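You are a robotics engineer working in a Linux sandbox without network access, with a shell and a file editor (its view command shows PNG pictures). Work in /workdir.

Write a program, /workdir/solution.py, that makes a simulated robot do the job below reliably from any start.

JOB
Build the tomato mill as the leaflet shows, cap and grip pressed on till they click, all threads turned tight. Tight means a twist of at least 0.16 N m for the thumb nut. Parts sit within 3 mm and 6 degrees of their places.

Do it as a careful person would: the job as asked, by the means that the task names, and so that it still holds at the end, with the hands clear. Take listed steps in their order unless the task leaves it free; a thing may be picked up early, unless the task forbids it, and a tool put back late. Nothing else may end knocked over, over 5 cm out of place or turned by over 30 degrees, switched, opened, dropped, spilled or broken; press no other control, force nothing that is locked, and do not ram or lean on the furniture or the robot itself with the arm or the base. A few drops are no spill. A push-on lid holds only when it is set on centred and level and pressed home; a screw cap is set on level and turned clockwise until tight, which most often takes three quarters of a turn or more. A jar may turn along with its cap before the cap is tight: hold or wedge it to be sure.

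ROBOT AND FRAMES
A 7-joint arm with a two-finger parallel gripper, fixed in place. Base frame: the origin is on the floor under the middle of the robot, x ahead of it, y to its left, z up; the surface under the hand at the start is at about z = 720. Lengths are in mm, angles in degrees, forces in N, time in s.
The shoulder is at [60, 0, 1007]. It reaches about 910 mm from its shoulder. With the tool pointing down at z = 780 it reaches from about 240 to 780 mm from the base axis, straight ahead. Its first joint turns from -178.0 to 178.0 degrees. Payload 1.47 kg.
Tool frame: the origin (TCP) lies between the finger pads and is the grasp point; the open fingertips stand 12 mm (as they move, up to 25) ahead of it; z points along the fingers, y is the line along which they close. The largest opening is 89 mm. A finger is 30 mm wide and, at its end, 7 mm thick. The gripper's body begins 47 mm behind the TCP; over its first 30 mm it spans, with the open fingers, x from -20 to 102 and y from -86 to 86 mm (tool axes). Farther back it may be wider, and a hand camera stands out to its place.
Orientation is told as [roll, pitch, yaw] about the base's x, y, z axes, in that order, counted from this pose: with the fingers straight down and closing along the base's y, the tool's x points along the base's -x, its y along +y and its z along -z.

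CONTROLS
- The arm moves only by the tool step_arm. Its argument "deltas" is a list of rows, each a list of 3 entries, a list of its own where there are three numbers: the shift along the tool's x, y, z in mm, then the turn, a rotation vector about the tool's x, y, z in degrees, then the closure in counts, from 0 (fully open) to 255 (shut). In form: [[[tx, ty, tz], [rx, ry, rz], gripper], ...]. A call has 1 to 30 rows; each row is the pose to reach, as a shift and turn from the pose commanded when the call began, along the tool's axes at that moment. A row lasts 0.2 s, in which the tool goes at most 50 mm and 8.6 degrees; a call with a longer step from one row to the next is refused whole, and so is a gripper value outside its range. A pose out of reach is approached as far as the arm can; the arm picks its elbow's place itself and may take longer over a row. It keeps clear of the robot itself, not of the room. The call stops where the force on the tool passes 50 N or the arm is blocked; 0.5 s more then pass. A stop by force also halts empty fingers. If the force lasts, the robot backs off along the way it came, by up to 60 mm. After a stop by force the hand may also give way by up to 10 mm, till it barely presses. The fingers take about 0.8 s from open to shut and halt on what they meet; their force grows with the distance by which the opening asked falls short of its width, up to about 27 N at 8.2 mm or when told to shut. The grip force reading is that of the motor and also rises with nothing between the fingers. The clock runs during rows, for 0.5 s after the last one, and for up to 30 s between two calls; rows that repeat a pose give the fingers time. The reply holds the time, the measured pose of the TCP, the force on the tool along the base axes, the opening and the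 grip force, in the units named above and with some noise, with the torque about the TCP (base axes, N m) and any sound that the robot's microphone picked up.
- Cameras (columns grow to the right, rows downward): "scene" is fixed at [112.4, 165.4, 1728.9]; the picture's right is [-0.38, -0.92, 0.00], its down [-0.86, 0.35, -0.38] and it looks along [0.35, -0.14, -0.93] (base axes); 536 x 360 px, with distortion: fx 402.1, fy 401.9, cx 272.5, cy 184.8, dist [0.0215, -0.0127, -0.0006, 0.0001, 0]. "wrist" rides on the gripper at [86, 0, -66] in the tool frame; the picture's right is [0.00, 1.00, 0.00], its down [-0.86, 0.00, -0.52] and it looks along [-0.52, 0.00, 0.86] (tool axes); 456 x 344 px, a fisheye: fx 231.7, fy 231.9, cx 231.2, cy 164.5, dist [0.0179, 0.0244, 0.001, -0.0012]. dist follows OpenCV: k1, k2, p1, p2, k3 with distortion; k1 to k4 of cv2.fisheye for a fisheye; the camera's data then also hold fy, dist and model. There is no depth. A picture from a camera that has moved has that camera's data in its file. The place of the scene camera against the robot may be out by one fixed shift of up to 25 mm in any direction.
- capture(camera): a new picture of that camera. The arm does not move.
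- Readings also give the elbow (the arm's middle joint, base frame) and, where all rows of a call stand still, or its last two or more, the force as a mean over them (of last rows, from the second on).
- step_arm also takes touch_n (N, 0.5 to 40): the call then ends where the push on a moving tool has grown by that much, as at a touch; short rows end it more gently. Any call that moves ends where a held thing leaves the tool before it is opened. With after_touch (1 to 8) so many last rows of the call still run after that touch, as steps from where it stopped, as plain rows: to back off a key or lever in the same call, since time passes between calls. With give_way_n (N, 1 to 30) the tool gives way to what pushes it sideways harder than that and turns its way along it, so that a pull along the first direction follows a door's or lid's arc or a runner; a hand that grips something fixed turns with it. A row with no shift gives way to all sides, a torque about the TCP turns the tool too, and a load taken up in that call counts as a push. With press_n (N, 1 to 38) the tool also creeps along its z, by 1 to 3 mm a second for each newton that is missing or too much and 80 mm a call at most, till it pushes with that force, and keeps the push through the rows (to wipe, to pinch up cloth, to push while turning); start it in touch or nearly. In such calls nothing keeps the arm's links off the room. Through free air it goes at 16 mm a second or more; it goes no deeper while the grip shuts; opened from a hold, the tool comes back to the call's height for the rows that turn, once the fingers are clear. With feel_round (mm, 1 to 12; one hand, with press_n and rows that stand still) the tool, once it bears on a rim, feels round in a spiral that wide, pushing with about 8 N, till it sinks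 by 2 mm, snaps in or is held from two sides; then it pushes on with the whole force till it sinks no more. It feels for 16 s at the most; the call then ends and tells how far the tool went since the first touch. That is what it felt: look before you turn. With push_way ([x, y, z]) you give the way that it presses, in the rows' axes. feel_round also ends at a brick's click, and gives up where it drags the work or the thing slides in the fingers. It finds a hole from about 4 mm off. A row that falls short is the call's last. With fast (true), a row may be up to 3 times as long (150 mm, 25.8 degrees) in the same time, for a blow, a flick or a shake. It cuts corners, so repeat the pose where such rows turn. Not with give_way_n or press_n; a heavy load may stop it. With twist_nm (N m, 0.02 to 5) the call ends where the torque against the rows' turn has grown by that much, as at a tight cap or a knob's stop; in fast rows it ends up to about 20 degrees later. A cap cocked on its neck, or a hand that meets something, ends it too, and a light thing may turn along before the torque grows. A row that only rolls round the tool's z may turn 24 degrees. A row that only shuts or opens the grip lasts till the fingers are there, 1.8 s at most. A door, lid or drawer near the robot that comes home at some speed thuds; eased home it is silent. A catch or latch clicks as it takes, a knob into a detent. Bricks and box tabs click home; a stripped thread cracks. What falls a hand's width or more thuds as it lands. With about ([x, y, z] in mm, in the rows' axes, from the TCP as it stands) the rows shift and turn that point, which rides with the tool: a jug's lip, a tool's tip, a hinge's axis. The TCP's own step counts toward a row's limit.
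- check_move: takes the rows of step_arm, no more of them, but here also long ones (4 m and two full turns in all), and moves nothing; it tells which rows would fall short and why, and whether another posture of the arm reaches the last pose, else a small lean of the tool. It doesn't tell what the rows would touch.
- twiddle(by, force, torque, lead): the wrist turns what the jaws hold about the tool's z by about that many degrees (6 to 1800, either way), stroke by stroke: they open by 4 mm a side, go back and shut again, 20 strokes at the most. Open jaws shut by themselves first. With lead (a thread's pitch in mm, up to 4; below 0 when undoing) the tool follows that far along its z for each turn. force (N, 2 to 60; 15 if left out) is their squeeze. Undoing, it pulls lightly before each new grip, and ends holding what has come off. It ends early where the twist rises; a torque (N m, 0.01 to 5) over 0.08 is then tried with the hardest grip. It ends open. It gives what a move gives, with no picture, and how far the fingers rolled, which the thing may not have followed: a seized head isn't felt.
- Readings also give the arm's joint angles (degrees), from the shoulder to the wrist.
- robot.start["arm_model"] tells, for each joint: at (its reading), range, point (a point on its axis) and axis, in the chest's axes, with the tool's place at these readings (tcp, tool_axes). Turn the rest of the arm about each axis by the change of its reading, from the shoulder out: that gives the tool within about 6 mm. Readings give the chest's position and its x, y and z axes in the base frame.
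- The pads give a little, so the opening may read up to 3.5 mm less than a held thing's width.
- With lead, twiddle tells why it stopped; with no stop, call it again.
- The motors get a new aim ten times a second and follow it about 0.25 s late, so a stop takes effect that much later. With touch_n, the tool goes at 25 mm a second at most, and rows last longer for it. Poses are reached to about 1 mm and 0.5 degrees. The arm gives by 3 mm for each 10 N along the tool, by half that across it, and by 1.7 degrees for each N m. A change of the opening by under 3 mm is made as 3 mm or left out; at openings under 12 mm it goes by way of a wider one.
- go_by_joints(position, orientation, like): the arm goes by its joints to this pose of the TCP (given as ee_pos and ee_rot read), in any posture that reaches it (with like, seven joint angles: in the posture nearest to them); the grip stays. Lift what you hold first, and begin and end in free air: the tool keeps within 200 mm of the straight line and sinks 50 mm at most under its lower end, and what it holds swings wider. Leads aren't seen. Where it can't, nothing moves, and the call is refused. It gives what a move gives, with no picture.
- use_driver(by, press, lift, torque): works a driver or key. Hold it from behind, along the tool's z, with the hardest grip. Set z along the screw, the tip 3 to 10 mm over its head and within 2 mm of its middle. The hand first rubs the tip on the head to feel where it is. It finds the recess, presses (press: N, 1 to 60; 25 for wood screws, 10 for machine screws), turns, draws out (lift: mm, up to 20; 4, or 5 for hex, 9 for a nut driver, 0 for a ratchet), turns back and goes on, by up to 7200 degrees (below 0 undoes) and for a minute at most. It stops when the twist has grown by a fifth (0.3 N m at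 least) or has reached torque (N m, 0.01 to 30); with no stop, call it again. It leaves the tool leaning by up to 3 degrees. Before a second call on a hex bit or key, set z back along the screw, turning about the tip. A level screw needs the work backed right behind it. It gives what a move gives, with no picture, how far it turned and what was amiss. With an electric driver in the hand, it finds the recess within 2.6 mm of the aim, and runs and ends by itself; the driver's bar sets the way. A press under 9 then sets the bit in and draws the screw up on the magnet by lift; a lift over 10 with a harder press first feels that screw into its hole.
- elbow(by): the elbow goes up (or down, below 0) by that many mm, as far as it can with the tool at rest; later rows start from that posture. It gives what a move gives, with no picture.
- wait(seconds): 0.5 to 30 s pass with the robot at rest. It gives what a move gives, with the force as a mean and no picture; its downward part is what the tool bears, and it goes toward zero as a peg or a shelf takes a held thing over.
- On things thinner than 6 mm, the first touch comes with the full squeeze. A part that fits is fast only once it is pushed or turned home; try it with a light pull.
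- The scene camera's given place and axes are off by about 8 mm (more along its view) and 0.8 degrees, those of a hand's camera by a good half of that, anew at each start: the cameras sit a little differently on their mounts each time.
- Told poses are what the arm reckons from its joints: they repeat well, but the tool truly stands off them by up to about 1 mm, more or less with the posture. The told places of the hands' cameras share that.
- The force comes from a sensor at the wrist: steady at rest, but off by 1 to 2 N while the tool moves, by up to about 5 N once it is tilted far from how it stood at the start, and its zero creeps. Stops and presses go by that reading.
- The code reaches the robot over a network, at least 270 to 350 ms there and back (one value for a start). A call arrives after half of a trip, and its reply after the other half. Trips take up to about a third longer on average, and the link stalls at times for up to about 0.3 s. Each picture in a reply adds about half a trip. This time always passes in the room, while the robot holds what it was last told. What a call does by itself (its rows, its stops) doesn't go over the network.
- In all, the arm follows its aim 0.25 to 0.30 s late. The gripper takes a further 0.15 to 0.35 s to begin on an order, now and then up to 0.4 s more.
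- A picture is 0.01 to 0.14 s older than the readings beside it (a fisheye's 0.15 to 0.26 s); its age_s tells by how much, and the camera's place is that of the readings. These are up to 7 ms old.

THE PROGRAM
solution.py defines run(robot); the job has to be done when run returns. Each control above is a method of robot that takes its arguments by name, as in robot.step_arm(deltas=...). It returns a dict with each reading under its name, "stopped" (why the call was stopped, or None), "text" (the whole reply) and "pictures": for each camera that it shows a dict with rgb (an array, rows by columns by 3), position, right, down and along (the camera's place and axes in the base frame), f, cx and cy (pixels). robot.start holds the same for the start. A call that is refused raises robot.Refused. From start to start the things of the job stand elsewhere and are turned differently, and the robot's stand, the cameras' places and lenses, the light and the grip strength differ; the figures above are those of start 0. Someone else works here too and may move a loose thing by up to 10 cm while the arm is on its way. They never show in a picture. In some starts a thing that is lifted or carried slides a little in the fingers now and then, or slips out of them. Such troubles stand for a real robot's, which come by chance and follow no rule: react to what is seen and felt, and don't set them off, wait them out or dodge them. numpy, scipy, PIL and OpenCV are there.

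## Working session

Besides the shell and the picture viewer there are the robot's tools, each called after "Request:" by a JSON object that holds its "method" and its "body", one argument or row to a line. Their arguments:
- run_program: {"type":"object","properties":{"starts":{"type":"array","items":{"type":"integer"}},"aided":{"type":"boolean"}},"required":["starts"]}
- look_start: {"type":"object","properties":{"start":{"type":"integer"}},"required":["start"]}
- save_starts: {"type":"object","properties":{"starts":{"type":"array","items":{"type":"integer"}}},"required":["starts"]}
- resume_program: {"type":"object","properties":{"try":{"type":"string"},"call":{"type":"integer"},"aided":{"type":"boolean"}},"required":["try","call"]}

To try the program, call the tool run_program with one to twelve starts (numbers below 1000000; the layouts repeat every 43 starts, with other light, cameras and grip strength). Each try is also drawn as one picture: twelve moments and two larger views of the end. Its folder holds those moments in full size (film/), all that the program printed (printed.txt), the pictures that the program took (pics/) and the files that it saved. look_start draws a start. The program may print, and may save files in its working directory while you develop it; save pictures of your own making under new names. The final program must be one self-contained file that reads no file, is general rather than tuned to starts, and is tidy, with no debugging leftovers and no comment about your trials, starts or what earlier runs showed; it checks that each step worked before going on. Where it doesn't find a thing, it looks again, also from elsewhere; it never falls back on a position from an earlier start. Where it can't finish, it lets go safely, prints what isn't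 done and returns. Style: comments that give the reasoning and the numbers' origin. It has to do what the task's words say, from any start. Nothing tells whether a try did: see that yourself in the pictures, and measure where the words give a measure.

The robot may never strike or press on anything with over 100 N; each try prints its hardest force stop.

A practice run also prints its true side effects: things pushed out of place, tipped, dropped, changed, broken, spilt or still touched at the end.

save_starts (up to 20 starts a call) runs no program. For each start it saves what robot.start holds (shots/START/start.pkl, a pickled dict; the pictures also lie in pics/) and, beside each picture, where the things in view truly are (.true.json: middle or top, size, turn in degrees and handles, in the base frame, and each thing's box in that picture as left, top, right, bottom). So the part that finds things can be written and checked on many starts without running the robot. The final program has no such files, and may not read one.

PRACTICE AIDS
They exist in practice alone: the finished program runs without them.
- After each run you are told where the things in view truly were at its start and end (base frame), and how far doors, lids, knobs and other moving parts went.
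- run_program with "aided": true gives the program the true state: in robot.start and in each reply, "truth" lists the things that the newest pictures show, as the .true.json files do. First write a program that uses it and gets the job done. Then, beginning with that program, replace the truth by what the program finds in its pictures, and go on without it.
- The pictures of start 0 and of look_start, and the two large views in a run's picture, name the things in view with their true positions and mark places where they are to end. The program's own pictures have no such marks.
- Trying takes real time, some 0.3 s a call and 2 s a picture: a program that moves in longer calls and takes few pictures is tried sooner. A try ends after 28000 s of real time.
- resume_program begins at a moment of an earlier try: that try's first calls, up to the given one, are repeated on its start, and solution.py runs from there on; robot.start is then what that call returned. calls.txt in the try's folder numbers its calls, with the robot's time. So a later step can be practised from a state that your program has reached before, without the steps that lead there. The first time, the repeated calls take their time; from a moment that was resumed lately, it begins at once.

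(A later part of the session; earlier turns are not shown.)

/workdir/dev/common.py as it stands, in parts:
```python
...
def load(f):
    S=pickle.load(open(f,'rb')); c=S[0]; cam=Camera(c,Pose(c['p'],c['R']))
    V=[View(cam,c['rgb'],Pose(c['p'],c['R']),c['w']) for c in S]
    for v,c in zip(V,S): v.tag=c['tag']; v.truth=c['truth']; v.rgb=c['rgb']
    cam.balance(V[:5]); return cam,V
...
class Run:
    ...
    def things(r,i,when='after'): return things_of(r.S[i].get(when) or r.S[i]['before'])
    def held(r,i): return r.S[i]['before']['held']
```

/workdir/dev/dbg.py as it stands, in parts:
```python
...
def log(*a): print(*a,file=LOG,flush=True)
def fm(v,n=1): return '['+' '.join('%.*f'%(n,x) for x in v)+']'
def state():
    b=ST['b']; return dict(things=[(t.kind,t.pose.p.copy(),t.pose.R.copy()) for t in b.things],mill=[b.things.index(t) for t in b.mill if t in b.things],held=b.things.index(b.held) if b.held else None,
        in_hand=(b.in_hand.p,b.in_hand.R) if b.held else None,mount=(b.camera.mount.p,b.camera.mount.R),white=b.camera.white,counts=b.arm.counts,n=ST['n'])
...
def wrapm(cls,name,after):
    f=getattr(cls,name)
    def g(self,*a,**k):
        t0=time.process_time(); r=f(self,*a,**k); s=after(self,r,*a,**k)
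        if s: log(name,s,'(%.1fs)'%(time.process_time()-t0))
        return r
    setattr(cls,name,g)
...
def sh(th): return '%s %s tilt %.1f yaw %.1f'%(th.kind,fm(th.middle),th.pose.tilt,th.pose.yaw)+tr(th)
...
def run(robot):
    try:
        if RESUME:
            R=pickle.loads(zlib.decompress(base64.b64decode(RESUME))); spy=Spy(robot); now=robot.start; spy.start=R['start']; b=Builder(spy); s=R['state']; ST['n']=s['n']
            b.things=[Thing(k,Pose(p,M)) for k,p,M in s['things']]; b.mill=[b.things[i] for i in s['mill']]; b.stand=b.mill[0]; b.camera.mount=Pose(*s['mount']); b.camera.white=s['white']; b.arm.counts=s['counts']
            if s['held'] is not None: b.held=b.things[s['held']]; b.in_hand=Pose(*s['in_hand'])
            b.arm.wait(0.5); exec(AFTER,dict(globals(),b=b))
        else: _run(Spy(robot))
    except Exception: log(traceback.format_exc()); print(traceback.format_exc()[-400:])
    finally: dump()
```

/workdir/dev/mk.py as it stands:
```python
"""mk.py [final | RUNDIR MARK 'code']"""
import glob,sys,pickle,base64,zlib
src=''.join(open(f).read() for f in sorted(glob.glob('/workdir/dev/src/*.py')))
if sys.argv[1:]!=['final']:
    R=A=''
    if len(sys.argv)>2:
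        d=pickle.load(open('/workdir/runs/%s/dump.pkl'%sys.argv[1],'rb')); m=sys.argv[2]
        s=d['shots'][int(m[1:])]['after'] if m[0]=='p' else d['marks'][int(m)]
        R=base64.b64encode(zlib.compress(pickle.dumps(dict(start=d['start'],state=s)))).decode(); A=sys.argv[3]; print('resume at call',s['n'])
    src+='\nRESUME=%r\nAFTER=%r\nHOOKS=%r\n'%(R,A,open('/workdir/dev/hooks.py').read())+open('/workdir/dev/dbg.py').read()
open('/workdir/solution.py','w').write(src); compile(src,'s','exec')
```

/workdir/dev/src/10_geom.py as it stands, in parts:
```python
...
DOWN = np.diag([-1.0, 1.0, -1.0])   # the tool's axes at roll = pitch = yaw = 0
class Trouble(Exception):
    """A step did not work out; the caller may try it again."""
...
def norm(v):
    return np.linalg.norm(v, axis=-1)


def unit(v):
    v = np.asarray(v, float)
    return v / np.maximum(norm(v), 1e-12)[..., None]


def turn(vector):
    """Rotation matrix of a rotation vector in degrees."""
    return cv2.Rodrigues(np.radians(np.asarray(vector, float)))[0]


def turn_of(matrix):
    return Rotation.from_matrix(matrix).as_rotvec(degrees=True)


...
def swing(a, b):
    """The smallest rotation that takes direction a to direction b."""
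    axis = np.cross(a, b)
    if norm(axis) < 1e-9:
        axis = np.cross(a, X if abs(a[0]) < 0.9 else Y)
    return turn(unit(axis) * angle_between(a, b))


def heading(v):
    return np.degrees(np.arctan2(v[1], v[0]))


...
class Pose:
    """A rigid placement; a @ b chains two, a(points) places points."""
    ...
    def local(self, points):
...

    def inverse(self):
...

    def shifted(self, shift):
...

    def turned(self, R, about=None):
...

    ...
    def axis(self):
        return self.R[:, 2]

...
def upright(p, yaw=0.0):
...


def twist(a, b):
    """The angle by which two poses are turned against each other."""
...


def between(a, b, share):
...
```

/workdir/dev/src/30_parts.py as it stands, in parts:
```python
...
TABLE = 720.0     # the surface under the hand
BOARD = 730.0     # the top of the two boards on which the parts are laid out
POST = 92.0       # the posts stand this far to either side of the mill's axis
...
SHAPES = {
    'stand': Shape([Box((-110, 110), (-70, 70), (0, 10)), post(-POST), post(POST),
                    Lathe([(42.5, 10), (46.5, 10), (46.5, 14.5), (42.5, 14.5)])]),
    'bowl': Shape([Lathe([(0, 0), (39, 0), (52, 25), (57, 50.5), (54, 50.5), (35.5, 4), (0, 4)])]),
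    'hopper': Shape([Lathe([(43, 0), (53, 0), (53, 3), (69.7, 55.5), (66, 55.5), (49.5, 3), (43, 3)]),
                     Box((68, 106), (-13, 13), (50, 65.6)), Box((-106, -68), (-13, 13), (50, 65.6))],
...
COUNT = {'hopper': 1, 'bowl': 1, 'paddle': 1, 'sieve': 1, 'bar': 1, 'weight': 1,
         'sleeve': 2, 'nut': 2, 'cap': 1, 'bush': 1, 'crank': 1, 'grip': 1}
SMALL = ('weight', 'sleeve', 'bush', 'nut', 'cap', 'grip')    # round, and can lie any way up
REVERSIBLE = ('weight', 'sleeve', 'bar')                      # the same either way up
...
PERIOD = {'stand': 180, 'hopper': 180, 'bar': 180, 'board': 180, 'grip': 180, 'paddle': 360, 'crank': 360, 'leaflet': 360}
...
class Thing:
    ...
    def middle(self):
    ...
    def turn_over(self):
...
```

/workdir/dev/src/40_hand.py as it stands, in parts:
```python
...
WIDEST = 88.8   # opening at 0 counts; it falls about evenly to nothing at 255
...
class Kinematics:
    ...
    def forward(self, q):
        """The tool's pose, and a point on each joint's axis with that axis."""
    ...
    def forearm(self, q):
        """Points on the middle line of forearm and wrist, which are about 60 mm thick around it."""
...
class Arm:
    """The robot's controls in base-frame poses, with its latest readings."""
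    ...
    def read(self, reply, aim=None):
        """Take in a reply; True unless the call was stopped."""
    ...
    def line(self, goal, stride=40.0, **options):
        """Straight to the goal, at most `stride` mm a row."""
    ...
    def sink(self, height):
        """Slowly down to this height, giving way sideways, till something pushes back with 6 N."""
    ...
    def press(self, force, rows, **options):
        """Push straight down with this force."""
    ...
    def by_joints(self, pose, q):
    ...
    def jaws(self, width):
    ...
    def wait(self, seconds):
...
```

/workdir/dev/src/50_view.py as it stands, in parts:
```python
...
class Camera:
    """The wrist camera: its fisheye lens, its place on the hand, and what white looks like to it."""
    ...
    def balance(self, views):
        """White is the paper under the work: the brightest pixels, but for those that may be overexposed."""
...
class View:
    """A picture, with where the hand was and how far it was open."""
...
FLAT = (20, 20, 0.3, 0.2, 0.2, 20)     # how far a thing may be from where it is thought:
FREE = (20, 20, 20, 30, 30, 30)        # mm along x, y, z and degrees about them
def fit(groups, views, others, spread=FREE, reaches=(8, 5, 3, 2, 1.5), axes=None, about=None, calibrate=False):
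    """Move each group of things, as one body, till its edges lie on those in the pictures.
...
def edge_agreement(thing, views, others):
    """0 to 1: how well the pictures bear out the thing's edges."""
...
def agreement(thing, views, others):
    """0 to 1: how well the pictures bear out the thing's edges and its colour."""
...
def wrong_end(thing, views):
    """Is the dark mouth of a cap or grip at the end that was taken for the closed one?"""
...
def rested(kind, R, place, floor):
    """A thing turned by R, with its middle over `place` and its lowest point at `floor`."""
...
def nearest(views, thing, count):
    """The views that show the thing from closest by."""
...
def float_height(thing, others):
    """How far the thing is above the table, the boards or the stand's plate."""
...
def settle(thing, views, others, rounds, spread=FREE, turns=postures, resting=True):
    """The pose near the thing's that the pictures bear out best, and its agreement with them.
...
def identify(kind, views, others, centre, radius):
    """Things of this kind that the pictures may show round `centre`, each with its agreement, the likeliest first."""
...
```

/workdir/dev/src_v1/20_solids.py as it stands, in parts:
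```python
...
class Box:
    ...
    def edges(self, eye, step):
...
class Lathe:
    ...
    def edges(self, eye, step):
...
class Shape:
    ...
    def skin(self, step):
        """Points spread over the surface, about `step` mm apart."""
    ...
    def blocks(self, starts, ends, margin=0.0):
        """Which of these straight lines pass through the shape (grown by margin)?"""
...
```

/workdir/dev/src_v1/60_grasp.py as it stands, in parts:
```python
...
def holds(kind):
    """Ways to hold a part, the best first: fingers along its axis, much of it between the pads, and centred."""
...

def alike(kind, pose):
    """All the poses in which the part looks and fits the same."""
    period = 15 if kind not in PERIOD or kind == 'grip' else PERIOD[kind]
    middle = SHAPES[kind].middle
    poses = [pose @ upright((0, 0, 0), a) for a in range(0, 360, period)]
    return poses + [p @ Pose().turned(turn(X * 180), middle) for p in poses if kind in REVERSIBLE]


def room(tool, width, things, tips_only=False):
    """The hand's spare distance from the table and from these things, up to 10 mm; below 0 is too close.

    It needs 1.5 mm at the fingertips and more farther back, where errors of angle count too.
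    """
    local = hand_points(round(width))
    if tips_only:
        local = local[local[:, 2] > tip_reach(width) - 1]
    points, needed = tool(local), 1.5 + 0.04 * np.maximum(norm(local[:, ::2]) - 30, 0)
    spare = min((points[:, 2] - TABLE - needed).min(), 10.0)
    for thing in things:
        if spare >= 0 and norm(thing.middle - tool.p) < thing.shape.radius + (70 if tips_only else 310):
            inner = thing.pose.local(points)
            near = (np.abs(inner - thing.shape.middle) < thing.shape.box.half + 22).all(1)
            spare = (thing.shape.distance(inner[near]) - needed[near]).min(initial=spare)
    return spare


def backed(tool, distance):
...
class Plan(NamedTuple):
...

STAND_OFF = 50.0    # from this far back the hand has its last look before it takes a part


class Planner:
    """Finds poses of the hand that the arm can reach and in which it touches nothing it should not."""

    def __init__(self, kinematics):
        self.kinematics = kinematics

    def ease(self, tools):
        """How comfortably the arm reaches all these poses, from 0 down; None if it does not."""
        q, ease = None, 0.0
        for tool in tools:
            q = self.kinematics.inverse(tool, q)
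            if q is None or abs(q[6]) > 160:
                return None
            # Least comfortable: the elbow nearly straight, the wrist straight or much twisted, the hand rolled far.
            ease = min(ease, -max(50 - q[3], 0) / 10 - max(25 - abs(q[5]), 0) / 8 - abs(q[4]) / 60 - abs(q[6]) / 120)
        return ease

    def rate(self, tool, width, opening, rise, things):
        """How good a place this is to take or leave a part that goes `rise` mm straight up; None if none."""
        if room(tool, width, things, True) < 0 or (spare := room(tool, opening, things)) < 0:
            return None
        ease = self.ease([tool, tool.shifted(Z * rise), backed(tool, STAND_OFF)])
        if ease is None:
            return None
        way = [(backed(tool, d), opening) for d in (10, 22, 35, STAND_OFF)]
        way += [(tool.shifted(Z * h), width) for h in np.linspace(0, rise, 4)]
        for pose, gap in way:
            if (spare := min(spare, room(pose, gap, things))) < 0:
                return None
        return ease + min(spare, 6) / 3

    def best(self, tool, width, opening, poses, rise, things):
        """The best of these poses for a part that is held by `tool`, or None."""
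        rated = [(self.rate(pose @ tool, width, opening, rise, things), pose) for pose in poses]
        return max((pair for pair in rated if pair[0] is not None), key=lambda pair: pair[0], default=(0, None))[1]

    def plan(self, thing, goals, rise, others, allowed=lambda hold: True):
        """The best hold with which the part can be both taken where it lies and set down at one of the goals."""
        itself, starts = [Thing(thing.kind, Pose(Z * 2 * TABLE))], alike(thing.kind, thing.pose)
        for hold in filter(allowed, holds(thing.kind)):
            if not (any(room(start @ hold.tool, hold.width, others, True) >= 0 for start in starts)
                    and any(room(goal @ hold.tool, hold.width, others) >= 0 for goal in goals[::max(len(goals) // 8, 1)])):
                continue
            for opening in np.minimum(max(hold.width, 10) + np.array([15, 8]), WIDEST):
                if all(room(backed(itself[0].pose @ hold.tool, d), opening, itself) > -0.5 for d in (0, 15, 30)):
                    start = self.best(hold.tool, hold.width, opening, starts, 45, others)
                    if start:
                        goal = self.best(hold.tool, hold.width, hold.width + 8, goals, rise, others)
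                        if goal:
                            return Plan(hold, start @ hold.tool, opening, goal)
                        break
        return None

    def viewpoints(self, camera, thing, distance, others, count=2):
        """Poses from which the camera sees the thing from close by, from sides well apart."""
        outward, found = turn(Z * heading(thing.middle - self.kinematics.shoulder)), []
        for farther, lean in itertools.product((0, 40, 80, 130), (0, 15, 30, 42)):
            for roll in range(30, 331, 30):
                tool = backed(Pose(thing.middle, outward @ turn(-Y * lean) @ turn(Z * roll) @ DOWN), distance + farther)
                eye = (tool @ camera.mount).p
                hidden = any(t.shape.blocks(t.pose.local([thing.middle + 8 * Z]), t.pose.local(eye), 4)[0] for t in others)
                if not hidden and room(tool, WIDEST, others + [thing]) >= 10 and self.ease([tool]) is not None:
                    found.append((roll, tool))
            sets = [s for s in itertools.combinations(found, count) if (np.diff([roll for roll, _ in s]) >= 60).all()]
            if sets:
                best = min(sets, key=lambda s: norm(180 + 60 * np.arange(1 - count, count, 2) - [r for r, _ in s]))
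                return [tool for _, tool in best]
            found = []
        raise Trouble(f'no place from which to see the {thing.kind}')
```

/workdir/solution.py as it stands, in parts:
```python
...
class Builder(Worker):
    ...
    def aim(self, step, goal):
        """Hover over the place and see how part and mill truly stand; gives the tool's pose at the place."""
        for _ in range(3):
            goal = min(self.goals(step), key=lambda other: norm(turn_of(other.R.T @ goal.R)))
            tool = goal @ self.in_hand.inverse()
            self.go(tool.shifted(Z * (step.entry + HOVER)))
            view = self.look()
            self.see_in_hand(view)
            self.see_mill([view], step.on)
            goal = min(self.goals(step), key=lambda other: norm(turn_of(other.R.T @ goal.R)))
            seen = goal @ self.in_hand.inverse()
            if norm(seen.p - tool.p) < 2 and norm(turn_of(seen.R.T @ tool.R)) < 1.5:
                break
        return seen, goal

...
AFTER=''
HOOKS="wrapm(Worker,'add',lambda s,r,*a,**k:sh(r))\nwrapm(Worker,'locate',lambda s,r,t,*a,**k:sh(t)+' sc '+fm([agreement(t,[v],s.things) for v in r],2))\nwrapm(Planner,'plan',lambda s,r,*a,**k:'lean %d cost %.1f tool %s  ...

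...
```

```bash
cd /workdir/dev; python - <<'EOF'
s=open('src/60_grasp.py').read()
a=s.index("def alike("); b=s.index("def room(")
s=s[:a]+'''def alike(kind, pose):
    """All the poses in which the part looks and fits the same."""
    spins = np.arange(0, 360, PERIOD.get(kind, 15))
    if kind in SMALL:       # one of these keeps the line of closing level, however the part leans
        spins = np.arange(0, 360, 15) + heading(pose.R[2])
    poses = [pose @ upright((0, 0, 0), a) for a in spins]
    return poses + [p @ Pose().turned(turn(X * 180), SHAPES[kind].middle) for p in poses if kind in REVERSIBLE]


def roughly(thing):
    """Poses up to 16 degrees off the part's own: closing pads pull a loose part straight by that much."""
    tips = [turn(np.cross(Z, thing.pose.R[:, k]) * a) for a in (8, -8, 16, -16) for k in ((2,) if thing.kind in SMALL else (0, 1))]
    tips = [turn(unit(np.cross(thing.pose.axis, Z)) * a) for a in (8, 16)] if thing.kind not in SMALL else tips
    return [pose for R in tips for pose in alike(thing.kind, thing.pose.turned(R, thing.middle))]


'''+s[b:]
a=s.index("class Planner:")
s=s[:a]+'''class Planner:
    """Finds poses of the hand that the arm can reach and in which it touches nothing it should not."""

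    def __init__(self, kinematics):
        self.kinematics = kinematics
        self.failed = []    # poses of the tool that were of no use

    def ease(self, tools):
        """How comfortably the arm reaches all these poses, from 0 down; None if it does not."""
        q, ease = None, 0.0
        for tool in tools:
            q = self.kinematics.inverse(tool, q)
            if q is None or abs(q[6]) > 160:
                return None
            # Least comfortable: the elbow nearly straight, the wrist straight or much twisted, the hand rolled far.
            ease = min(ease, -max(50 - q[3], 0) / 10 - max(25 - abs(q[5]), 0) / 8 - abs(q[4]) / 60 - abs(q[6]) / 120)
        return ease

    def promising(self, tool, width, things):
        """A quick test: the fingers point within 65 degrees of down, their tips are free, and it has not failed before."""
        return (tool.axis[2] < -0.42 and not any(norm(tool.p - f.p) < 12 and twist(tool, f) < 25 for f in self.failed)
                and room(tool, width, things, True) >= 0)

    def rate(self, tool, width, opening, rise, things):
        """How good a place this is to take or leave a part that goes `rise` mm straight up; None if none."""
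        if not self.promising(tool, width, things) or (spare := room(tool, opening, things)) < 0:
            return None
        ease = self.ease([tool, tool.shifted(Z * rise), backed(tool, STAND_OFF)])
        if ease is None:
            return None
        way = [(backed(tool, d), opening) for d in (10, 22, 35, STAND_OFF)]
        way += [(tool.shifted(Z * h), width) for h in np.linspace(0, rise, 4)]
        for pose, gap in way:
            if (spare := min(spare, room(pose, gap, things))) < 0:
                return None
        return ease + min(spare, 6) / 3

    def best(self, tool, width, opening, poses, rise, things):
        """The best of these poses for a part that is held by `tool`, or None."""
        rated = [(self.rate(pose @ tool, width, opening, rise, things), pose) for pose in poses]
        return max((pair for pair in rated if pair[0] is not None), key=lambda pair: pair[0], default=(0, None))[1]

    def plan(self, choice, kind, starts, goals, rise, others):
        """The first of these holds with which the part can be taken at a start and set down at a goal; or None."""
        alone = Thing(kind, Pose(Z * 2 * TABLE))
        for hold in choice:
            if not (any(self.promising(start @ hold.tool, hold.width, others) for start in starts)
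                    and any(room(goal @ hold.tool, hold.width, others) >= 0 for goal in goals[::len(goals) // 9 + 1])):
                continue
            for opening in np.minimum(max(hold.width, 10) + np.array([15, 8]), WIDEST):
                if all(room(backed(alone.pose @ hold.tool, d), opening, [alone]) > -0.5 for d in (0, 15, 30)):
                    start = self.best(hold.tool, hold.width, opening, starts, LIFT, others)
                    if start:
                        goal = self.best(hold.tool, hold.width, hold.width + 8, goals, rise, others)
                        if goal:
                            return Plan(hold, start @ hold.tool, opening, goal)
                        break
        return None

    def viewpoints(self, camera, thing, distance, others, count):
        """Poses from which the camera sees the thing from close by, from sides well apart."""
        outward, options = turn(Z * heading(thing.middle - self.kinematics.shoulder)), []
        screens = [t for t in others if t.kind != 'board']
        for farther, lean in itertools.product((0, 40, 80, 130), (0, 15, 30, -15, 42)):
            found = []
            for roll in range(30, 331, 30):
                tool = backed(Pose(thing.middle, outward @ turn(-Y * lean) @ turn(Z * roll) @ DOWN), distance + farther)
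                if room(tool, WIDEST, others + [thing]) >= 10 and self.ease([tool]) is not None:
                    eye, points = (tool @ camera.mount).p, thing.pose(thing.shape.coat)
                    hidden = [t.shape.blocks(t.pose.local(points), t.pose.local(eye), -0.5) for t in screens]
                    found.append((roll, tool, np.any(hidden, axis=0).mean()))
            for chosen in itertools.combinations(found, count):
                rolls, tools, hidden = zip(*chosen)
                if (np.diff(rolls) >= 60).all():    # best: little hidden, close, upright and 120 degrees apart
                    spread = norm(180 + 60 * np.arange(1 - count, count, 2) - rolls)
                    options.append((max(hidden) + farther / 400 + abs(lean) / 300 + spread / 600, tools))
            if options and min(cost for cost, _ in options) < 0.3 + farther / 150:
                break
        if not options:
            raise Trouble(f'no place from which to see the {thing.kind}')
        return list(min(options, key=lambda option: option[0])[1])


'''
s=s.replace("STAND_OFF = 50.0    # from this far back the hand has its last look before it takes a part\n","STAND_OFF = 50.0    # from this far back the hand has its last look before it takes a part\nLIFT = 45.0         # a part goes straight up this far, past its neighbours\n")
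s=s.replace('''    tips = [turn(np.cross(Z, thing.pose.R[:, k]) * a) for a in (8, -8, 16, -16) for k in ((2,) if thing.kind in SMALL else (0, 1))]
    tips = [turn(unit(np.cross(thing.pose.axis, Z)) * a) for a in (8, 16)] if thing.kind not in SMALL else tips
''','''    tips = [turn(unit(np.cross(thing.pose.axis, Z)) * a) for a in (8, 16)]
''').replace('"""Poses up to 16 degrees off the part\'s own: closing','"""Poses up to 16 degrees nearer upright than the part\'s own: closing').replace("pads pull a loose part straight by that much.","pads pull it straight by that much.")
open('src/60_grasp.py','w').write(s)
EOF
cat > src/70_work.py <<'EOF'
# ---------------------------------------------------------------- moving and looking

class Worker:
    """The arm and its camera, with what they know of the table."""

    def __init__(self, robot):
        self.robot, self.arm = robot, Arm(robot)
        self.camera = Camera(robot.start['pictures']['wrist'], self.arm.pose)
        self.kinematics = self.arm.kinematics
        self.planner = Planner(self.kinematics)
        self.things, self.mill = [], []     # all that is known to stand on the table; those of it that are built in
        self.held = self.in_hand = None     # the part between the fingers; its pose in the tool frame
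        self.area = self.kinematics.shoulder + turn(Z * 30) @ (400 * X), 800    # all that the arm can reach

    def but(self, *things):
        return [t for t in self.things if t not in things]

    def loose(self, *kinds):
        return [t for t in self.but(*self.mill) if t.kind in (kinds or COUNT)]

    def check(self, went):
        if not went:
            raise Trouble(f'a move was stopped ({self.arm.stopped})')

    def clear(self, tool, q, margin):
        """Are the hand, what it holds and the forearm clear of everything?"""
        bodies = [(self.kinematics.forearm(q), 70)]
        if self.held:
            bodies.append(((tool @ self.in_hand)(self.held.shape.skin(5)), margin + 2))
        return room(tool, self.arm.width, self.things) >= margin and all(
            min([points[:, 2].min() - TABLE] + [t.distance(points, gap) for t in self.things]) >= gap for points, gap in bodies)

    def straight(self, a, b, q):
        """Is the straight way from a to b within reach and clear? q are joints near it."""
        for share in np.linspace(0, 1, int(max(norm(b.p - a.p) / 12, twist(a, b) / 6)) + 2)[1:]:
            tool = between(a, b, share)
            q = self.kinematics.inverse(tool, q)
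            if q is None or not self.clear(tool, q, -1.0):
                return False
        return True

    def raised(self, tool, height):
        """The pose lifted to this height, and drawn in or out as far as reach demands; and its joints."""
        tool = tool.shifted(Z * max(height - tool.p[2], 0))
        for _ in range(25):
            if (q := self.kinematics.inverse(tool)) is not None:
                return tool, q
            out = (tool.p - self.kinematics.shoulder) * [1, 1, 0]
            tool = tool.shifted(unit(out) * (-15 if norm(out) > 450 else 15))
        return tool, None

    def go(self, goal):
        """Through free air to the goal: up as far as needed, over by the joints, and down."""
        arm = self.arm
        for height in (0, 800, 840, 880, 920, 960, 1000, 1040, 1080, 1120):
            (a, first), (b, last) = self.raised(arm.aim, height), self.raised(goal, height)
            if first is None or last is None:
                continue
            way = np.linspace(first, last, int(np.abs(last - first) @ [1, 1, 1, 1, 0.5, 0.5, 0.25] / 2) + 2)
            if (all(self.clear(self.kinematics.forward(q)[0], q, 7.0) for q in way)
                    and self.straight(arm.aim, a, first) and self.straight(b, goal, last)):
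                break
        else:
            raise Trouble('no clear way')
        if norm(a.p - arm.aim.p) > 1:
            self.check(arm.line(a))
        # Pieces of up to 60 degrees keep the joints' own way close to the one that was checked.
        pieces = int(np.abs((last - arm.q) * [1, 1, 1, 1, 1, 1, 0.4]).max() / 60) + 1
        for q in np.linspace(arm.q, last, pieces + 1)[1:-1]:
            self.check(arm.by_joints(self.kinematics.forward(q)[0], q))
        self.check(arm.by_joints(b, last))
        if norm(goal.p - b.p) > 1:
            self.check(arm.line(goal))
        if norm(goal.p - arm.pose.p) > 4:
            raise Trouble('the arm fell short')

    def look(self):
        view = View(self.camera, self.robot.capture(camera='wrist')['pictures']['wrist']['rgb'], self.arm.pose, self.arm.width)
        if self.held:
            view.load = [Thing(self.held.kind, view.tool @ self.in_hand)]
        return view

    def look_from(self, tools):
        """A picture from each of these poses, beginning at the nearer end."""
        turns = [np.abs(self.kinematics.inverse(tool) - self.arm.q).max() for tool in (tools[0], tools[-1])]
        views = []
        for tool in tools[::-1] if turns[1] < turns[0] else tools:
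            self.go(tool)
            views.append(self.look())
        return views

    def look_at(self, thing, count=2):
        distance = 55 + 0.7 * thing.shape.radius
        return self.look_from(self.planner.viewpoints(self.camera, thing, distance, self.but(thing), count))

    def sweep(self, radius, height):
        """Five looks down on the table from an arc round the shoulder; the hand leans out of the picture."""
        tools = []
        for azimuth in np.linspace(-40, 100, 5):
            outward = turn(Z * azimuth)
            tool = Pose(R=outward @ turn(-Y * 33) @ turn(Z * 180) @ DOWN)
            eye = self.kinematics.shoulder * [1, 1, 0] + outward[:, 0] * radius + Z * height
            tool, q = self.raised(tool.shifted(eye - tool(self.camera.mount.p)), 0)
            if q is not None and self.clear(tool, q, 10):
                tools.append(tool)
        return self.look_from(tools) if tools else []

    def survey(self):
        """Find the stand, calibrate the camera on it, and find everything else."""
        self.check(self.arm.line(self.arm.pose.shifted(Z * max(1060 - self.arm.pose.p[2], 0))))
        mount = self.camera.mount
        for arc in ARCS[:1] * 2 + ARCS[2:]:
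            views = self.sweep(*arc)
            self.camera.balance(views)
            for stand, _ in identify('stand', views, [], *self.area)[:1]:
                self.things = [stand]
                close = self.look_at(stand, 3)
                fit([[stand]], close + nearest(views, stand, 2), [], FLAT, (20, 14, 10, 7, 5, 3, 2, 1.5, 1.5), calibrate=True)
                if min(agreement(stand, [view], []) for view in close) > SURE:
                    self.stand, self.mill = stand, [stand]
                    for kind in ('board', 'board', 'leaflet'):
                        self.things += [thing for thing, _ in identify(kind, views + close, self.things, *self.area)[:1]]
                    return self.take_stock(views + close)
                self.camera.mount = mount
        raise Trouble('the stand is not to be found')

    def take_stock(self, views, mirages=()):
        """Forget loose parts that these pictures do not bear out, and add those that are missing."""
        for thing in self.loose():
            if agreement(thing, nearest(views, thing, 2), self.things) < 0.1:
                self.things.remove(thing)
        for kind, count in COUNT.items():
            for _ in range(count - sum(t.kind == kind for t in self.things + [self.held] if t)):
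                found = [thing for thing, score in identify(kind, views, self.things, *self.area) if score > 0.15
                         and not any(m.kind == kind and norm(m.middle - thing.middle) < 15 for m in mirages)]
                self.things += found[:1]

    def find(self, kind):
        """A loose part of this kind, seen from close by just now, with those pictures."""
        mirages = []
        for arc in [None] + ARCS + ARCS[:1]:
            if arc:
                self.take_stock(self.sweep(*arc), mirages)
            for thing in sorted(self.loose(kind), key=lambda t: t.pose.tilt):
                if views := self.locate(thing):
                    return thing, views
                self.things.remove(thing)
                mirages.append(thing)
        raise Trouble(f'the {kind} is not to be found')

    def locate(self, thing):
        """Two close looks tell how a loose part lies; None if it is not there, nor moved to a place nearby."""
        for _ in range(3):
            views, others = self.look_at(thing), self.but(thing)
            best, score = settle(thing, views, others, 3)
            if score > SURE and min(agreement(best, [view], others) for view in views) > SURE / 2:
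                thing.pose = best.pose
                self.rest(thing, views)
                self.see_neighbours(thing, views)
                return views
            found = identify(thing.kind, views[-1:], others, thing.middle, 130)
            if not found or found[0][1] < SURE:
                return None
            thing.pose = found[0][0].pose
        return None

    def see_neighbours(self, thing, views):
        """The fingers have to get in between the part and those next to it."""
        for other in self.loose():
            if other is not thing and other.distance(thing.pose(thing.shape.skin(8))) < 45:
                best, score = settle(other, views, self.but(other), 2)
                if score > SURE:
                    other.pose = best.pose
                    self.rest(other, views)

    def rest(self, thing, views):
        """Put right what edges tell badly: which end is which, and whether the part stands quite upright."""
        others = self.but(thing)
        if thing.pose.axis[2] < 0 if thing.kind in REVERSIBLE else thing.kind in ('cap', 'grip') and wrong_end(thing, views):
            thing.turn_over()
            fit([[thing]], views, others, FREE, (3, 2, 1.5))
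        before, score = thing.pose, agreement(thing, views, others)
        if before.tilt < (20 if thing.kind == 'crank' else 6):
            thing.pose = before.turned(swing(before.axis, Z), thing.middle)
            fit([[thing]], views, others, (5, 5, 5, 0.01, 0.01, 5), (3, 2, 1.5))
            if agreement(thing, views, others) < score - 0.06:
                thing.pose = before

    def resting(self, thing):
        """The thing's pose with its height taken from what it lies on, which is surer than pictures."""
        afloat = float_height(thing, self.things)
        return thing.pose.shifted(-Z * afloat * (abs(afloat) < 5))


# Radius and height of the camera's arcs: over the work, over the far side, and over the near side.
ARCS = [(470, 1150), (640, 1100), (300, 1100)]
SURE = 0.3      # from close by a real part agrees by 0.4 to 0.85, something like it by 0.25 at most


EOF
cat > src/75_hands.py <<'EOF'
# ---------------------------------------------------------------- taking and setting down

class Handler(Worker):
    """Takes parts up, keeps an eye on them in the hand, and sets them down."""

    def take(self, thing, views, plan):
        arm, planned = self.arm, self.resting(thing)
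        self.planner.failed.append(plan.pick)
        arm.jaws(plan.opening)
        self.go(backed(plan.pick, STAND_OFF))
        view = self.look()
        fit([[thing]], views + [view], self.things, (3, 3, 3, 0.01, 0.01, 0.01 if thing.kind in SMALL else 3), (4, 2, 1.5))
        if agreement(thing, [view], self.things) < SURE / 2:
            self.planner.failed.pop()
            raise Trouble(f'the {thing.kind} has been moved')
        pick = self.resting(thing) @ planned.inverse() @ plan.pick
        self.check(arm.line(backed(pick, 30)))
        if not arm.line(pick, 2.5, touch_n=5) and norm(arm.pose.p - pick.p) > 2.5:
            raise Trouble(f'the fingers met something on their way to the {thing.kind}')
        arm.jaws(0)
        if not max(plan.hold.width - 4.5, 1) < arm.width < plan.hold.width + 3:
            arm.jaws(plan.opening)
            raise Trouble(f'the fingers did not close on the {thing.kind}')
        self.planner.failed.pop()
        # The pads centre the part between them; a round wall they centre along their width too.
        missed = arm.pose.local(pick.p) * [thing.kind not in ('bowl', 'hopper'), 0, 1]
        self.held, self.in_hand, self.span = thing, plan.hold.tool.inverse().shifted(missed), arm.width
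        self.things.remove(thing)
        if thing.kind == 'paddle' and planned.tilt < 3:     # it stood on a peg, which is as grey as the board
            self.things.append(Thing('peg', planned))
        self.check(arm.line(arm.aim.shifted(Z * LIFT), 10))

    def see_in_hand(self):
        """A picture, which also tells how the part sits between the fingers now.

        One picture cannot tell nearer from higher. Unless the part has clearly slid, its place
        across the pads is known better from how it was taken, and only its height is put right.
        """
        if self.arm.width < max(self.span - 4.5, 1):
            raise Trouble(f'the {self.held.kind} has slipped out')
        view = self.look()
        (seen,), view.load = view.load, []
        closing, pinch = view.tool.R[:, 1], view.tool(Z * 15)
        axes = np.array([unit(np.cross(closing, Z)), unit(closing * [1, 1, 0]), Z]).T

        def tried(spread, drop=0, pitch=0):
            one = Thing(seen.kind, seen.pose.turned(turn(closing * pitch), pinch).shifted(-Z * drop))
            fit([[one]], [view], self.things, spread, (8, 6, 4, 3, 2, 1.5), axes, pinch)
            return edge_agreement(one, [view], self.things), one

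        sag = 0.02 if seen.kind in SMALL + ('sieve',) else 1.5    # only a large part shows a small lean
        firm = tried((0.05, 2, 3, sag, sag, 0.02))
        slid = max((tried((4, 2, 6, sag, 15, 0.02), drop, pitch) for drop in (0, 7) for pitch in (0, -12, 12, -30, 30)),
                   key=lambda pair: pair[0])
        score, seen = slid if slid[0] > firm[0] + 0.12 else firm
        self.in_hand, view.load = view.tool.inverse() @ seen.pose, [seen]
        if score < SURE / 2:
            raise Trouble(f'the {seen.kind} is not to be made out in the hand')
        return view

    def let_go(self):
        """Open the fingers and draw them back; the part is then one of the things on the table."""
        arm, thing = self.arm, self.held
        thing.pose, self.held = arm.pose @ self.in_hand, None
        self.things.append(thing)
        arm.jaws(max(self.span + 9, 14))
        self.check(arm.line(backed(arm.aim, 20), 5))
        self.check(arm.line(backed(arm.aim, STAND_OFF - 20)))

    def spots(self, thing, lying=False, gap=0.0):
        """Poses for a part at the best free place on a board: near it, in easy reach and away from the edges."""
        def cost(place):
            free = min(t.distance(place[None] + 15 * Z, 200) for t in self.but(thing, *boards)) - thing.shape.radius
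            far = abs(norm((place - self.kinematics.shoulder)[:2]) - 480)
            return 8 * max(45 - free, 0) + max(110 - free, 0) + max(far - 90, 0) + norm(place - thing.middle) / 8

        boards = [t for t in self.things if t.kind == 'board']
        places = [board.pose((x, y, 10)) for board in boards for x in range(-75, 76, 25) for y in range(-100, 101, 25)]
        leans = [turn(Y * 90), turn(-Y * 90), turn(X * 90), turn(-X * 90)] if lying else [np.eye(3)]
        return [rested(thing.kind, turn(Z * yaw) @ lean, place, BOARD + gap).pose
                for place in sorted(places, key=cost)[:1] for lean in leans for yaw in range(0, 360, 20)]

    def set_down(self, goal):
        """Set the part in the hand on a board; it may drop the last few millimetres if the fingers are in the way."""
        self.go((goal @ self.in_hand.inverse()).shifted(Z * HOVER))
        self.see_in_hand()
        tool = goal @ self.in_hand.inverse()
        self.check(self.arm.line(tool.shifted(Z * 15)))
        self.arm.line(tool.shifted(-Z * 1.5), 1.2, touch_n=3)
        self.let_go()

    def put_aside(self):
        """Get rid of the part in the hand, however it sits there: upright if that can be done."""
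        hold, level = self.in_hand.inverse(), DOWN @ self.in_hand.R
        for lying, gap in itertools.product((False, True), (0, 5)):
            goals = self.spots(self.held, lying, gap)
            if goal := self.planner.best(hold, self.span, self.span + 8, goals, HOVER, self.things):
                return self.set_down(goal)
        place = goals[0](self.held.shape.middle) if goals else self.arm.pose.p
        goals = [rested(self.held.kind, turn(Z * yaw) @ level, place, BOARD + gap).pose
                 for gap in (0, 5, 12) for yaw in range(0, 360, 30)]
        if goal := self.planner.best(hold, self.span, self.span + 8, goals, HOVER, self.things):
            return self.set_down(goal)
        raise Trouble(f'no place for the {self.held.kind}')

    def rearrange(self, thing, views):
        """Move a part that cannot be taken as needed to a free place: upright, or else on its side. Could it be moved?"""
        placed, others = Thing(thing.kind, self.resting(thing)), self.but(thing)
        for lying, starts, gap in itertools.product((False, True), (alike(thing.kind, placed.pose), roughly(placed)), (0, 4)):
            if lying and thing.pose.tilt < 100:
                break
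            if plan := self.planner.plan(holds(thing.kind), thing.kind, starts, self.spots(thing, lying, gap), HOVER, others):
                self.take(thing, views, plan)
                self.set_down(plan.goal)
                return True
        return False

    def withdraw(self):
        """After trouble: back out of whatever the hand is in. A part that has slipped out is lost for now."""
        arm = self.arm
        arm.wait(0.5)
        if self.held and arm.width < max(self.span - 4.5, 1):
            self.held = None
        for _ in range(8):
            if self.clear(arm.aim, arm.q, 7):
                break
            arm.line(arm.aim.shifted(Z * 20) if self.held else backed(arm.aim, 20), 2.5, touch_n=12)


HOVER = 28.0    # a part waits this far above where it first touches, so that the camera sees both


EOF
cat > src/80_build.py <<'EOF'
# ---------------------------------------------------------------- the leaflet's steps

class Step(NamedTuple):
    kind: str
    on: str             # the part that guides it
    place: tuple        # its origin in that part's frame
    entry: float        # this far above its place it first meets its guide
    proud: float = 0    # and this far above it, it stays till it is turned or pressed home


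STEPS = [Step('bowl', 'stand', (0, 0, 12), 5), Step('hopper', 'stand', (0, 0, 67.4), 60),
         Step('sieve', 'hopper', (0, 0, 3), 12), Step('paddle', 'sieve', (0, 0, 3), 20),
         Step('weight', 'paddle', (0, 0, 34), 91),
         Step('sleeve', 'stand', (-POST, 0, 133), 44), Step('sleeve', 'stand', (POST, 0, 133), 44),
         Step('bar', 'stand', (0, 0, 153), 45), Step('bush', 'paddle', (0, 0, 79.6), 45),
         Step('nut', 'stand', (-POST, 0, 163), 14, 8.5), Step('nut', 'stand', (POST, 0, 163), 14, 8.5),
         Step('crank', 'paddle', (0, 0, 101), 24), Step('cap', 'paddle', (0, 0, 115), 10, 5),
         Step('grip', 'crank', (60, 0, 8.2), 25, 5)]


class Builder(Handler):
    """Puts the parts in their places."""

    def built(self, kind):
        return next(thing for thing in self.mill if thing.kind == kind)

    def goals(self, step):
        """The poses in which the part may end. The leaflet has the paddle's gap, and so the crank, under the bar."""
        guide = self.built(step.on)
        yaw = (guide if step.kind == 'crank' else self.stand).pose.yaw
        period = {'paddle': 180, 'hopper': 180, 'bar': 180, 'crank': 360}.get(step.kind, 15)
        return [upright(guide.pose(step.place), yaw + a) for a in range(0, 360, period)]

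    def goal_near(self, step, pose):
        return min(self.goals(step), key=lambda goal: twist(goal, pose))

    def fetch(self, step):
        """Get the part into the hand, held so that it can go on the mill; gives the pose that it is to have there."""
        # A nut is turned about the tool's axis. Else a leaning hand is less exact: only the weight needs it, to pass the shaft.
        lean = {'nut': 0, 'weight': 45}.get(step.kind, 30)
        choice = [h for h in holds(step.kind) if abs(h.lean) <= lean and (lean or norm(h.tool.p[:2]) < 0.1)]
        for _ in range(5):
            thing, views = self.find(step.kind)
            placed = Thing(thing.kind, self.resting(thing))
            for starts in [alike(thing.kind, placed.pose)] + [roughly(placed)] * (thing.kind not in SMALL):
                if plan := self.planner.plan(choice, thing.kind, starts, self.goals(step), step.entry + HOVER, self.but(thing)):
                    self.take(thing, views, plan)
                    return plan.goal
            if not self.rearrange(thing, views):
                near = [t for t in self.loose() if t is not thing and t.distance(thing.middle[None]) < 60]
                near.sort(key=lambda t: t.distance(thing.middle[None]))
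                if not any((views := self.locate(other)) and self.rearrange(other, views) for other in near):
                    self.planner.failed.clear()
                    break
        raise Trouble(f'no way to take the {step.kind}')

    def see_mill(self, views):
        """Bring the mill as a whole onto the pictures; if it is not there, look for it."""
        before = [thing.pose for thing in self.mill]
        fit([self.mill], views, self.things, (3, 3, 0.7, 0.01, 0.01, 2), (8, 6, 4, 3, 2, 1.5))
        if max(agreement(thing, views[-1:], self.things) for thing in self.mill) < SURE / 2:
            for thing, pose in zip(self.mill, before):
                thing.pose = pose
            raise Trouble('the mill is not where it was')

    def see_guide(self, step, views):
        """Sieve, paddle and crank have some play in the mill."""
        guide = self.built(step.on)
        if step.on in ('sieve', 'paddle', 'crank'):
            fit([[guide]], views, self.things, (0.5, 0.5, 0.05, 0.2, 0.2, 4), (5, 3, 2, 1.5), about=guide.pose.p)

    def aim(self, step, goal):
        """Look at part and mill from two sides and wait over the place; gives the part's goal as seen from there."""
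        high, views = max(step.entry + HOVER, TABLE + 200 - goal.p[2]), []     # the posts end 177 mm over the table
        aside = [(goal @ self.in_hand.inverse()).turned(turn(Z * a), goal.p).shifted(Z * high) for a in (70, -70, 45, -45, 0)]
        aside = [(ease - k // 2, tool) for k, tool in enumerate(aside) if (ease := self.planner.ease([tool])) is not None
                 and self.clear(tool, self.kinematics.inverse(tool), 7)]
        for _, tool in sorted(aside, key=lambda pair: -pair[0])[:1]:
            self.go(tool)
            views.append(self.see_in_hand())
            self.see_mill(views)
        for _ in range(3):
            goal = self.goal_near(step, goal)
            if self.planner.rate(goal @ self.in_hand.inverse(), self.span, self.span + 6, step.entry, self.things) is None:
                goal = self.planner.best(self.in_hand.inverse(), self.span, self.span + 6, self.goals(step), step.entry, self.things)
            if goal is None or step.kind == 'nut' and (self.in_hand.tilt < 177 or norm(self.in_hand.p[:2]) > 2):
                break
            tool = goal @ self.in_hand.inverse()
            self.go(tool.shifted(Z * (step.entry + HOVER)))
            views = views[:1] + [self.see_in_hand()]
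            self.see_mill(views)
            self.see_guide(step, views)
            goal = self.goal_near(step, goal)
            seen = goal @ self.in_hand.inverse()
            if norm(seen.p - tool.p) < 3 and twist(seen, tool) < 2.5:
                return goal
        raise Trouble(f'the {step.kind} sits badly in the hand')

    def lower(self, step, goal):
        """Let the part down over its guide; True if it gets as far as it can go without force."""
        arm, seat = self.arm, goal @ self.in_hand.inverse()
        self.check(arm.line(seat.shifted(Z * (step.entry + 5))))
        for again in (True, True, False):
            arm.sink(seat.p[2] - 3)
            if arm.width < max(self.span - 4.5, 1):
                raise Trouble(f'the {step.kind} has slipped out')
            if arm.pose.p[2] - seat.p[2] < step.proud + 3:
                return True
            if again:
                arm.press(8, 2, feel_round=3)
        self.check(arm.line(arm.aim.shifted(Z * (seat.p[2] + step.entry + HOVER - arm.aim.p[2])), 2.5, touch_n=12))
        return False

    def insert(self, step, goal):
        """Put the part in the hand on the mill; True if it is home, and tight or clicked where it has to be."""
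        for _ in range(2):
            goal = self.aim(step, goal)
            if self.lower(step, goal):
                home = self.screw() if step.kind == 'nut' else self.snap() if step.proud else True
                self.let_go()
                return home
        raise Trouble(f'the {step.kind} does not go on')

    def screw(self):
        for _ in range(6):
            self.arm.read(self.robot.twiddle(by=1440, force=15, torque=0.24, lead=1.25))
            if self.arm.stopped:
                break
        return 'torque asked' in str(self.arm.stopped)

    def snap(self):
        self.arm.press(32, 25)
        return 'click' in self.arm.text

    def inspect(self, step, thing, goal):
        """Is the part on its guide? If it is somewhere else nearby, it is one of the loose things again."""
        self.things = self.but(thing)
        thing.pose = self.goal_near(step, goal)
        self.arm.jaws(WIDEST)
        views = self.look_at(thing)
        self.things.append(thing)
        self.see_mill(views)
        goal, fits = self.goal_near(step, goal), []
        for height in np.arange(0, step.proud + 1, 4):
            thing.pose = goal.shifted(Z * height)
            fit([[thing]], views, self.things, (2, 2, 2, 0.02, 0.02, 0.02 if thing.kind in SMALL else 4), (6, 4, 3, 2, 1.5))
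            fits.append((agreement(thing, views, self.things), thing.pose))
        score, thing.pose = max(fits, key=lambda pair: pair[0])
        off = thing.pose.p - goal.p
        if score > SURE and norm(off[:2]) < 2.6 and -2.6 < off[2] < step.proud + 2.6:
            return True
        best, score = settle(thing, views, self.things, 3, resting=False)
        thing.pose = best.pose
        if score < SURE:
            self.things.remove(thing)
        return False

    def do(self, step):
        """One step of the leaflet, tried till the pictures show it done."""
        thing, home, trouble = None, False, None
        self.planner.failed.clear()
        for _ in range(8):
            try:
                if thing is None:
                    goal = self.fetch(step)
                    thing, home = self.held, not step.proud
                    home = self.insert(step, goal)
                if not self.inspect(step, thing, goal):
                    thing, trouble = None, f'the {step.kind} does not stay in its place'
                elif home:
                    return self.mill.append(thing)
                else:
                    home, trouble = self.fasten(thing), f'the {step.kind} does not go home'
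            except (Trouble, self.robot.Refused) as error:
                trouble = error
                self.withdraw()
                if self.held:
                    thing = None
                    self.put_aside()
        raise Trouble(trouble)


def run(robot):
    builder = Builder(robot)
    builder.survey()
    for step in STEPS:
        builder.do(step)
EOF
cat > hooks.py <<'EOF'
_ti=Trouble.__init__
def _tn(s,*a): _ti(s,*a); log('TROUBLE',*a)
Trouble.__init__=_tn
def _ts(s,r,*a,**k):
    return '\n'.join('   '+sh(t) for t in s.things if t not in s.mill or t.kind=='stand')
wrapm(Worker,'take_stock',_ts)
wrapm(Worker,'locate',lambda s,r,t,*a,**k:sh(t)+(' sc '+fm([agreement(t,[v],s.things) for v in r],2) if r else ' NOT THERE'))
wrapm(Planner,'plan',lambda s,r,*a,**k:'lean %d cost %.1f tool %s open %.0f goal %s tilt %.0f'%(r.hold.lean,r.hold.cost,fm(r.hold.tool.p),r.opening,fm(r.goal.p),r.goal.tilt) if r else 'NONE')
def _ih(s,r,*a,**k):
    old=Pose(*SHOTS[-1]['before']['in_hand']); h=r.load[0]; m=h.shape.middle; v=r.load; r.load=[]; e=edge_agreement(h,[r],s.things); r.load=v
    return 'd %s rot %s sc %.2f '%(fm(s.in_hand(m)-old(m),2),fm(turn_of(s.in_hand.R@old.R.T)),e)+sh(h)
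wrapm(Handler,'see_in_hand',_ih)
def _sm(s,r,v,*a,**k):
    return 'd %s sc %.2f '%(fm(s.stand.pose.p-SHOTS[-1]['before']['things'][0][1],2),max(agreement(t,v[-1:],s.things) for t in s.mill))+sh(s.stand)
wrapm(Builder,'see_mill',_sm)
wrapm(Builder,'see_guide',lambda s,r,step,v:step.on!='stand' and 'sc %.2f '%agreement(s.built(step.on),v,s.things)+sh(s.built(step.on)))
wrapm(Builder,'lower',lambda s,r,step,goal:'%s %s left %s'%(step.kind,r,fm(s.arm.pose.p-(goal@s.in_hand.inverse()).p)))
_sk=Arm.sink
def _sink(s,h): _sk(s,h); log('   sunk to %.1f'%(s.pose.p[2]-h-3))
Arm.sink=_sink
def _in(s,r,step,t,goal):
    V=[View(s.camera,c['rgb'],Pose(c['p'],c['R']),c['w']) for c in SHOTS[-2:]]
    return '%s off %s sc %.2f '%(r,fm(t.pose.p-s.goal_near(step,goal).p),agreement(t,V,s.things))+sh(t)
wrapm(Builder,'inspect',_in)
wrapm(Builder,'do',lambda s,r,step:ST.setdefault('marks',[]).append(state()) or '=== %s call %d mark %d t %.0f'%(step.kind,ST['n'],len(ST['marks'])-1,ST['t']))
wrapm(Worker,'survey',lambda s,r:ST.setdefault('marks',[]).append(state()) or '=== call %d'%ST['n'])
EOF
python - <<'EOF'
s=open('/workdir/dev/dbg.py').read()
s=s.replace("held=b.things.index(b.held) if b.held else None,","held=b.held.kind if b.held else None,span=getattr(b,'span',0),")
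s=s.replace("b.held=b.things[s['held']]; b.in_hand=Pose(*s['in_hand'])","b.in_hand=Pose(*s['in_hand']); b.held=Thing(s['held'],Pose(now['ee_pos'])); b.span=s['span']")
s=s.replace("b.arm.wait(0.5); exec","ST['marks']=R.get('marks',[]); b.arm.wait(0.5); exec")
open('/workdir/dev/dbg.py','w').write(s)
s=open('/workdir/dev/mk.py').read()
s=s.replace("dict(start=d['start'],state=s)","dict(start=d['start'],state=s,marks=[k for k in d['marks'] or [] if k['n']<=s['n']])")
open('/workdir/dev/mk.py','w').write(s)
EOF
cat p1.py
```

```text
from common import *
K=Kinematics(pickle.load(open('../shots/0/start.pkl','rb'))); PL=Planner(K)
for n in map(int,sys.argv[1:]):
    cam,V,T=cached(n); st=T[0]; built={'stand':st}; out=[]
    for a,b in zip(V[8::2],V[9::2]):
        k=NAMES[a.tag[0]]; c=np.array(a.tag[1]); cand=[t for t in T if t.kind==k and norm(t.middle-c)<20]
        if cand and k!='paddle':
            best,sc=settle(cand[0],[a,b],T,2)
            if sc>.35: cand[0].pose=best.pose
    for t in T[4:]:
        if t.pose.tilt<8: t.pose=t.pose.turned(swing(t.pose.axis,Z),t.middle)
        t.pose=t.pose.shifted(-Z*float_height(t,T))
    done=[]
    for s in STEPS:
        th=[t for t in T if t.kind==s.kind and t not in done][0]; O=[t for t in T if t is not th]; t0=time.time()
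        g=(st.pose if s.kind=='paddle' else built[s.on].pose); g=Pose(built[s.on].pose(s.place),g.R)
        goals=[g@upright((0,0,0),a) for a in {'paddle':(0,180),'crank':(0,),'hopper':(0,180),'bar':(0,180)}.get(s.kind,range(0,360,15))]
        try: vp=PL.viewpoints(cam,th,55+.7*th.shape.radius,O)
        except Trouble as e: out.append(str(e))
        p=PL.plan(th,goals,s.entry+30,O,(lambda h:h.lean==0 and abs(h.tool.p[0])<.1) if s.kind=='nut' else lambda h:True)
        dt=time.time()-t0
        if p is None: out.append('%s(tilt %d) NONE %.0fs'%(s.kind,th.pose.tilt,dt))
        elif p.hold.lean or dt>3 or n==0: out.append('%s(%d) lean %d c%.1f %s%s'%(s.kind,th.pose.tilt,p.hold.lean,p.hold.cost,p.hold.tool.p.round() if n==0 else '',' %.0fs'%dt if dt>3 else ''))
        th.pose=p.goal if p else g; built[s.kind]=th; done.append(th)
    print(n,'; '.join(out),flush=True)
```

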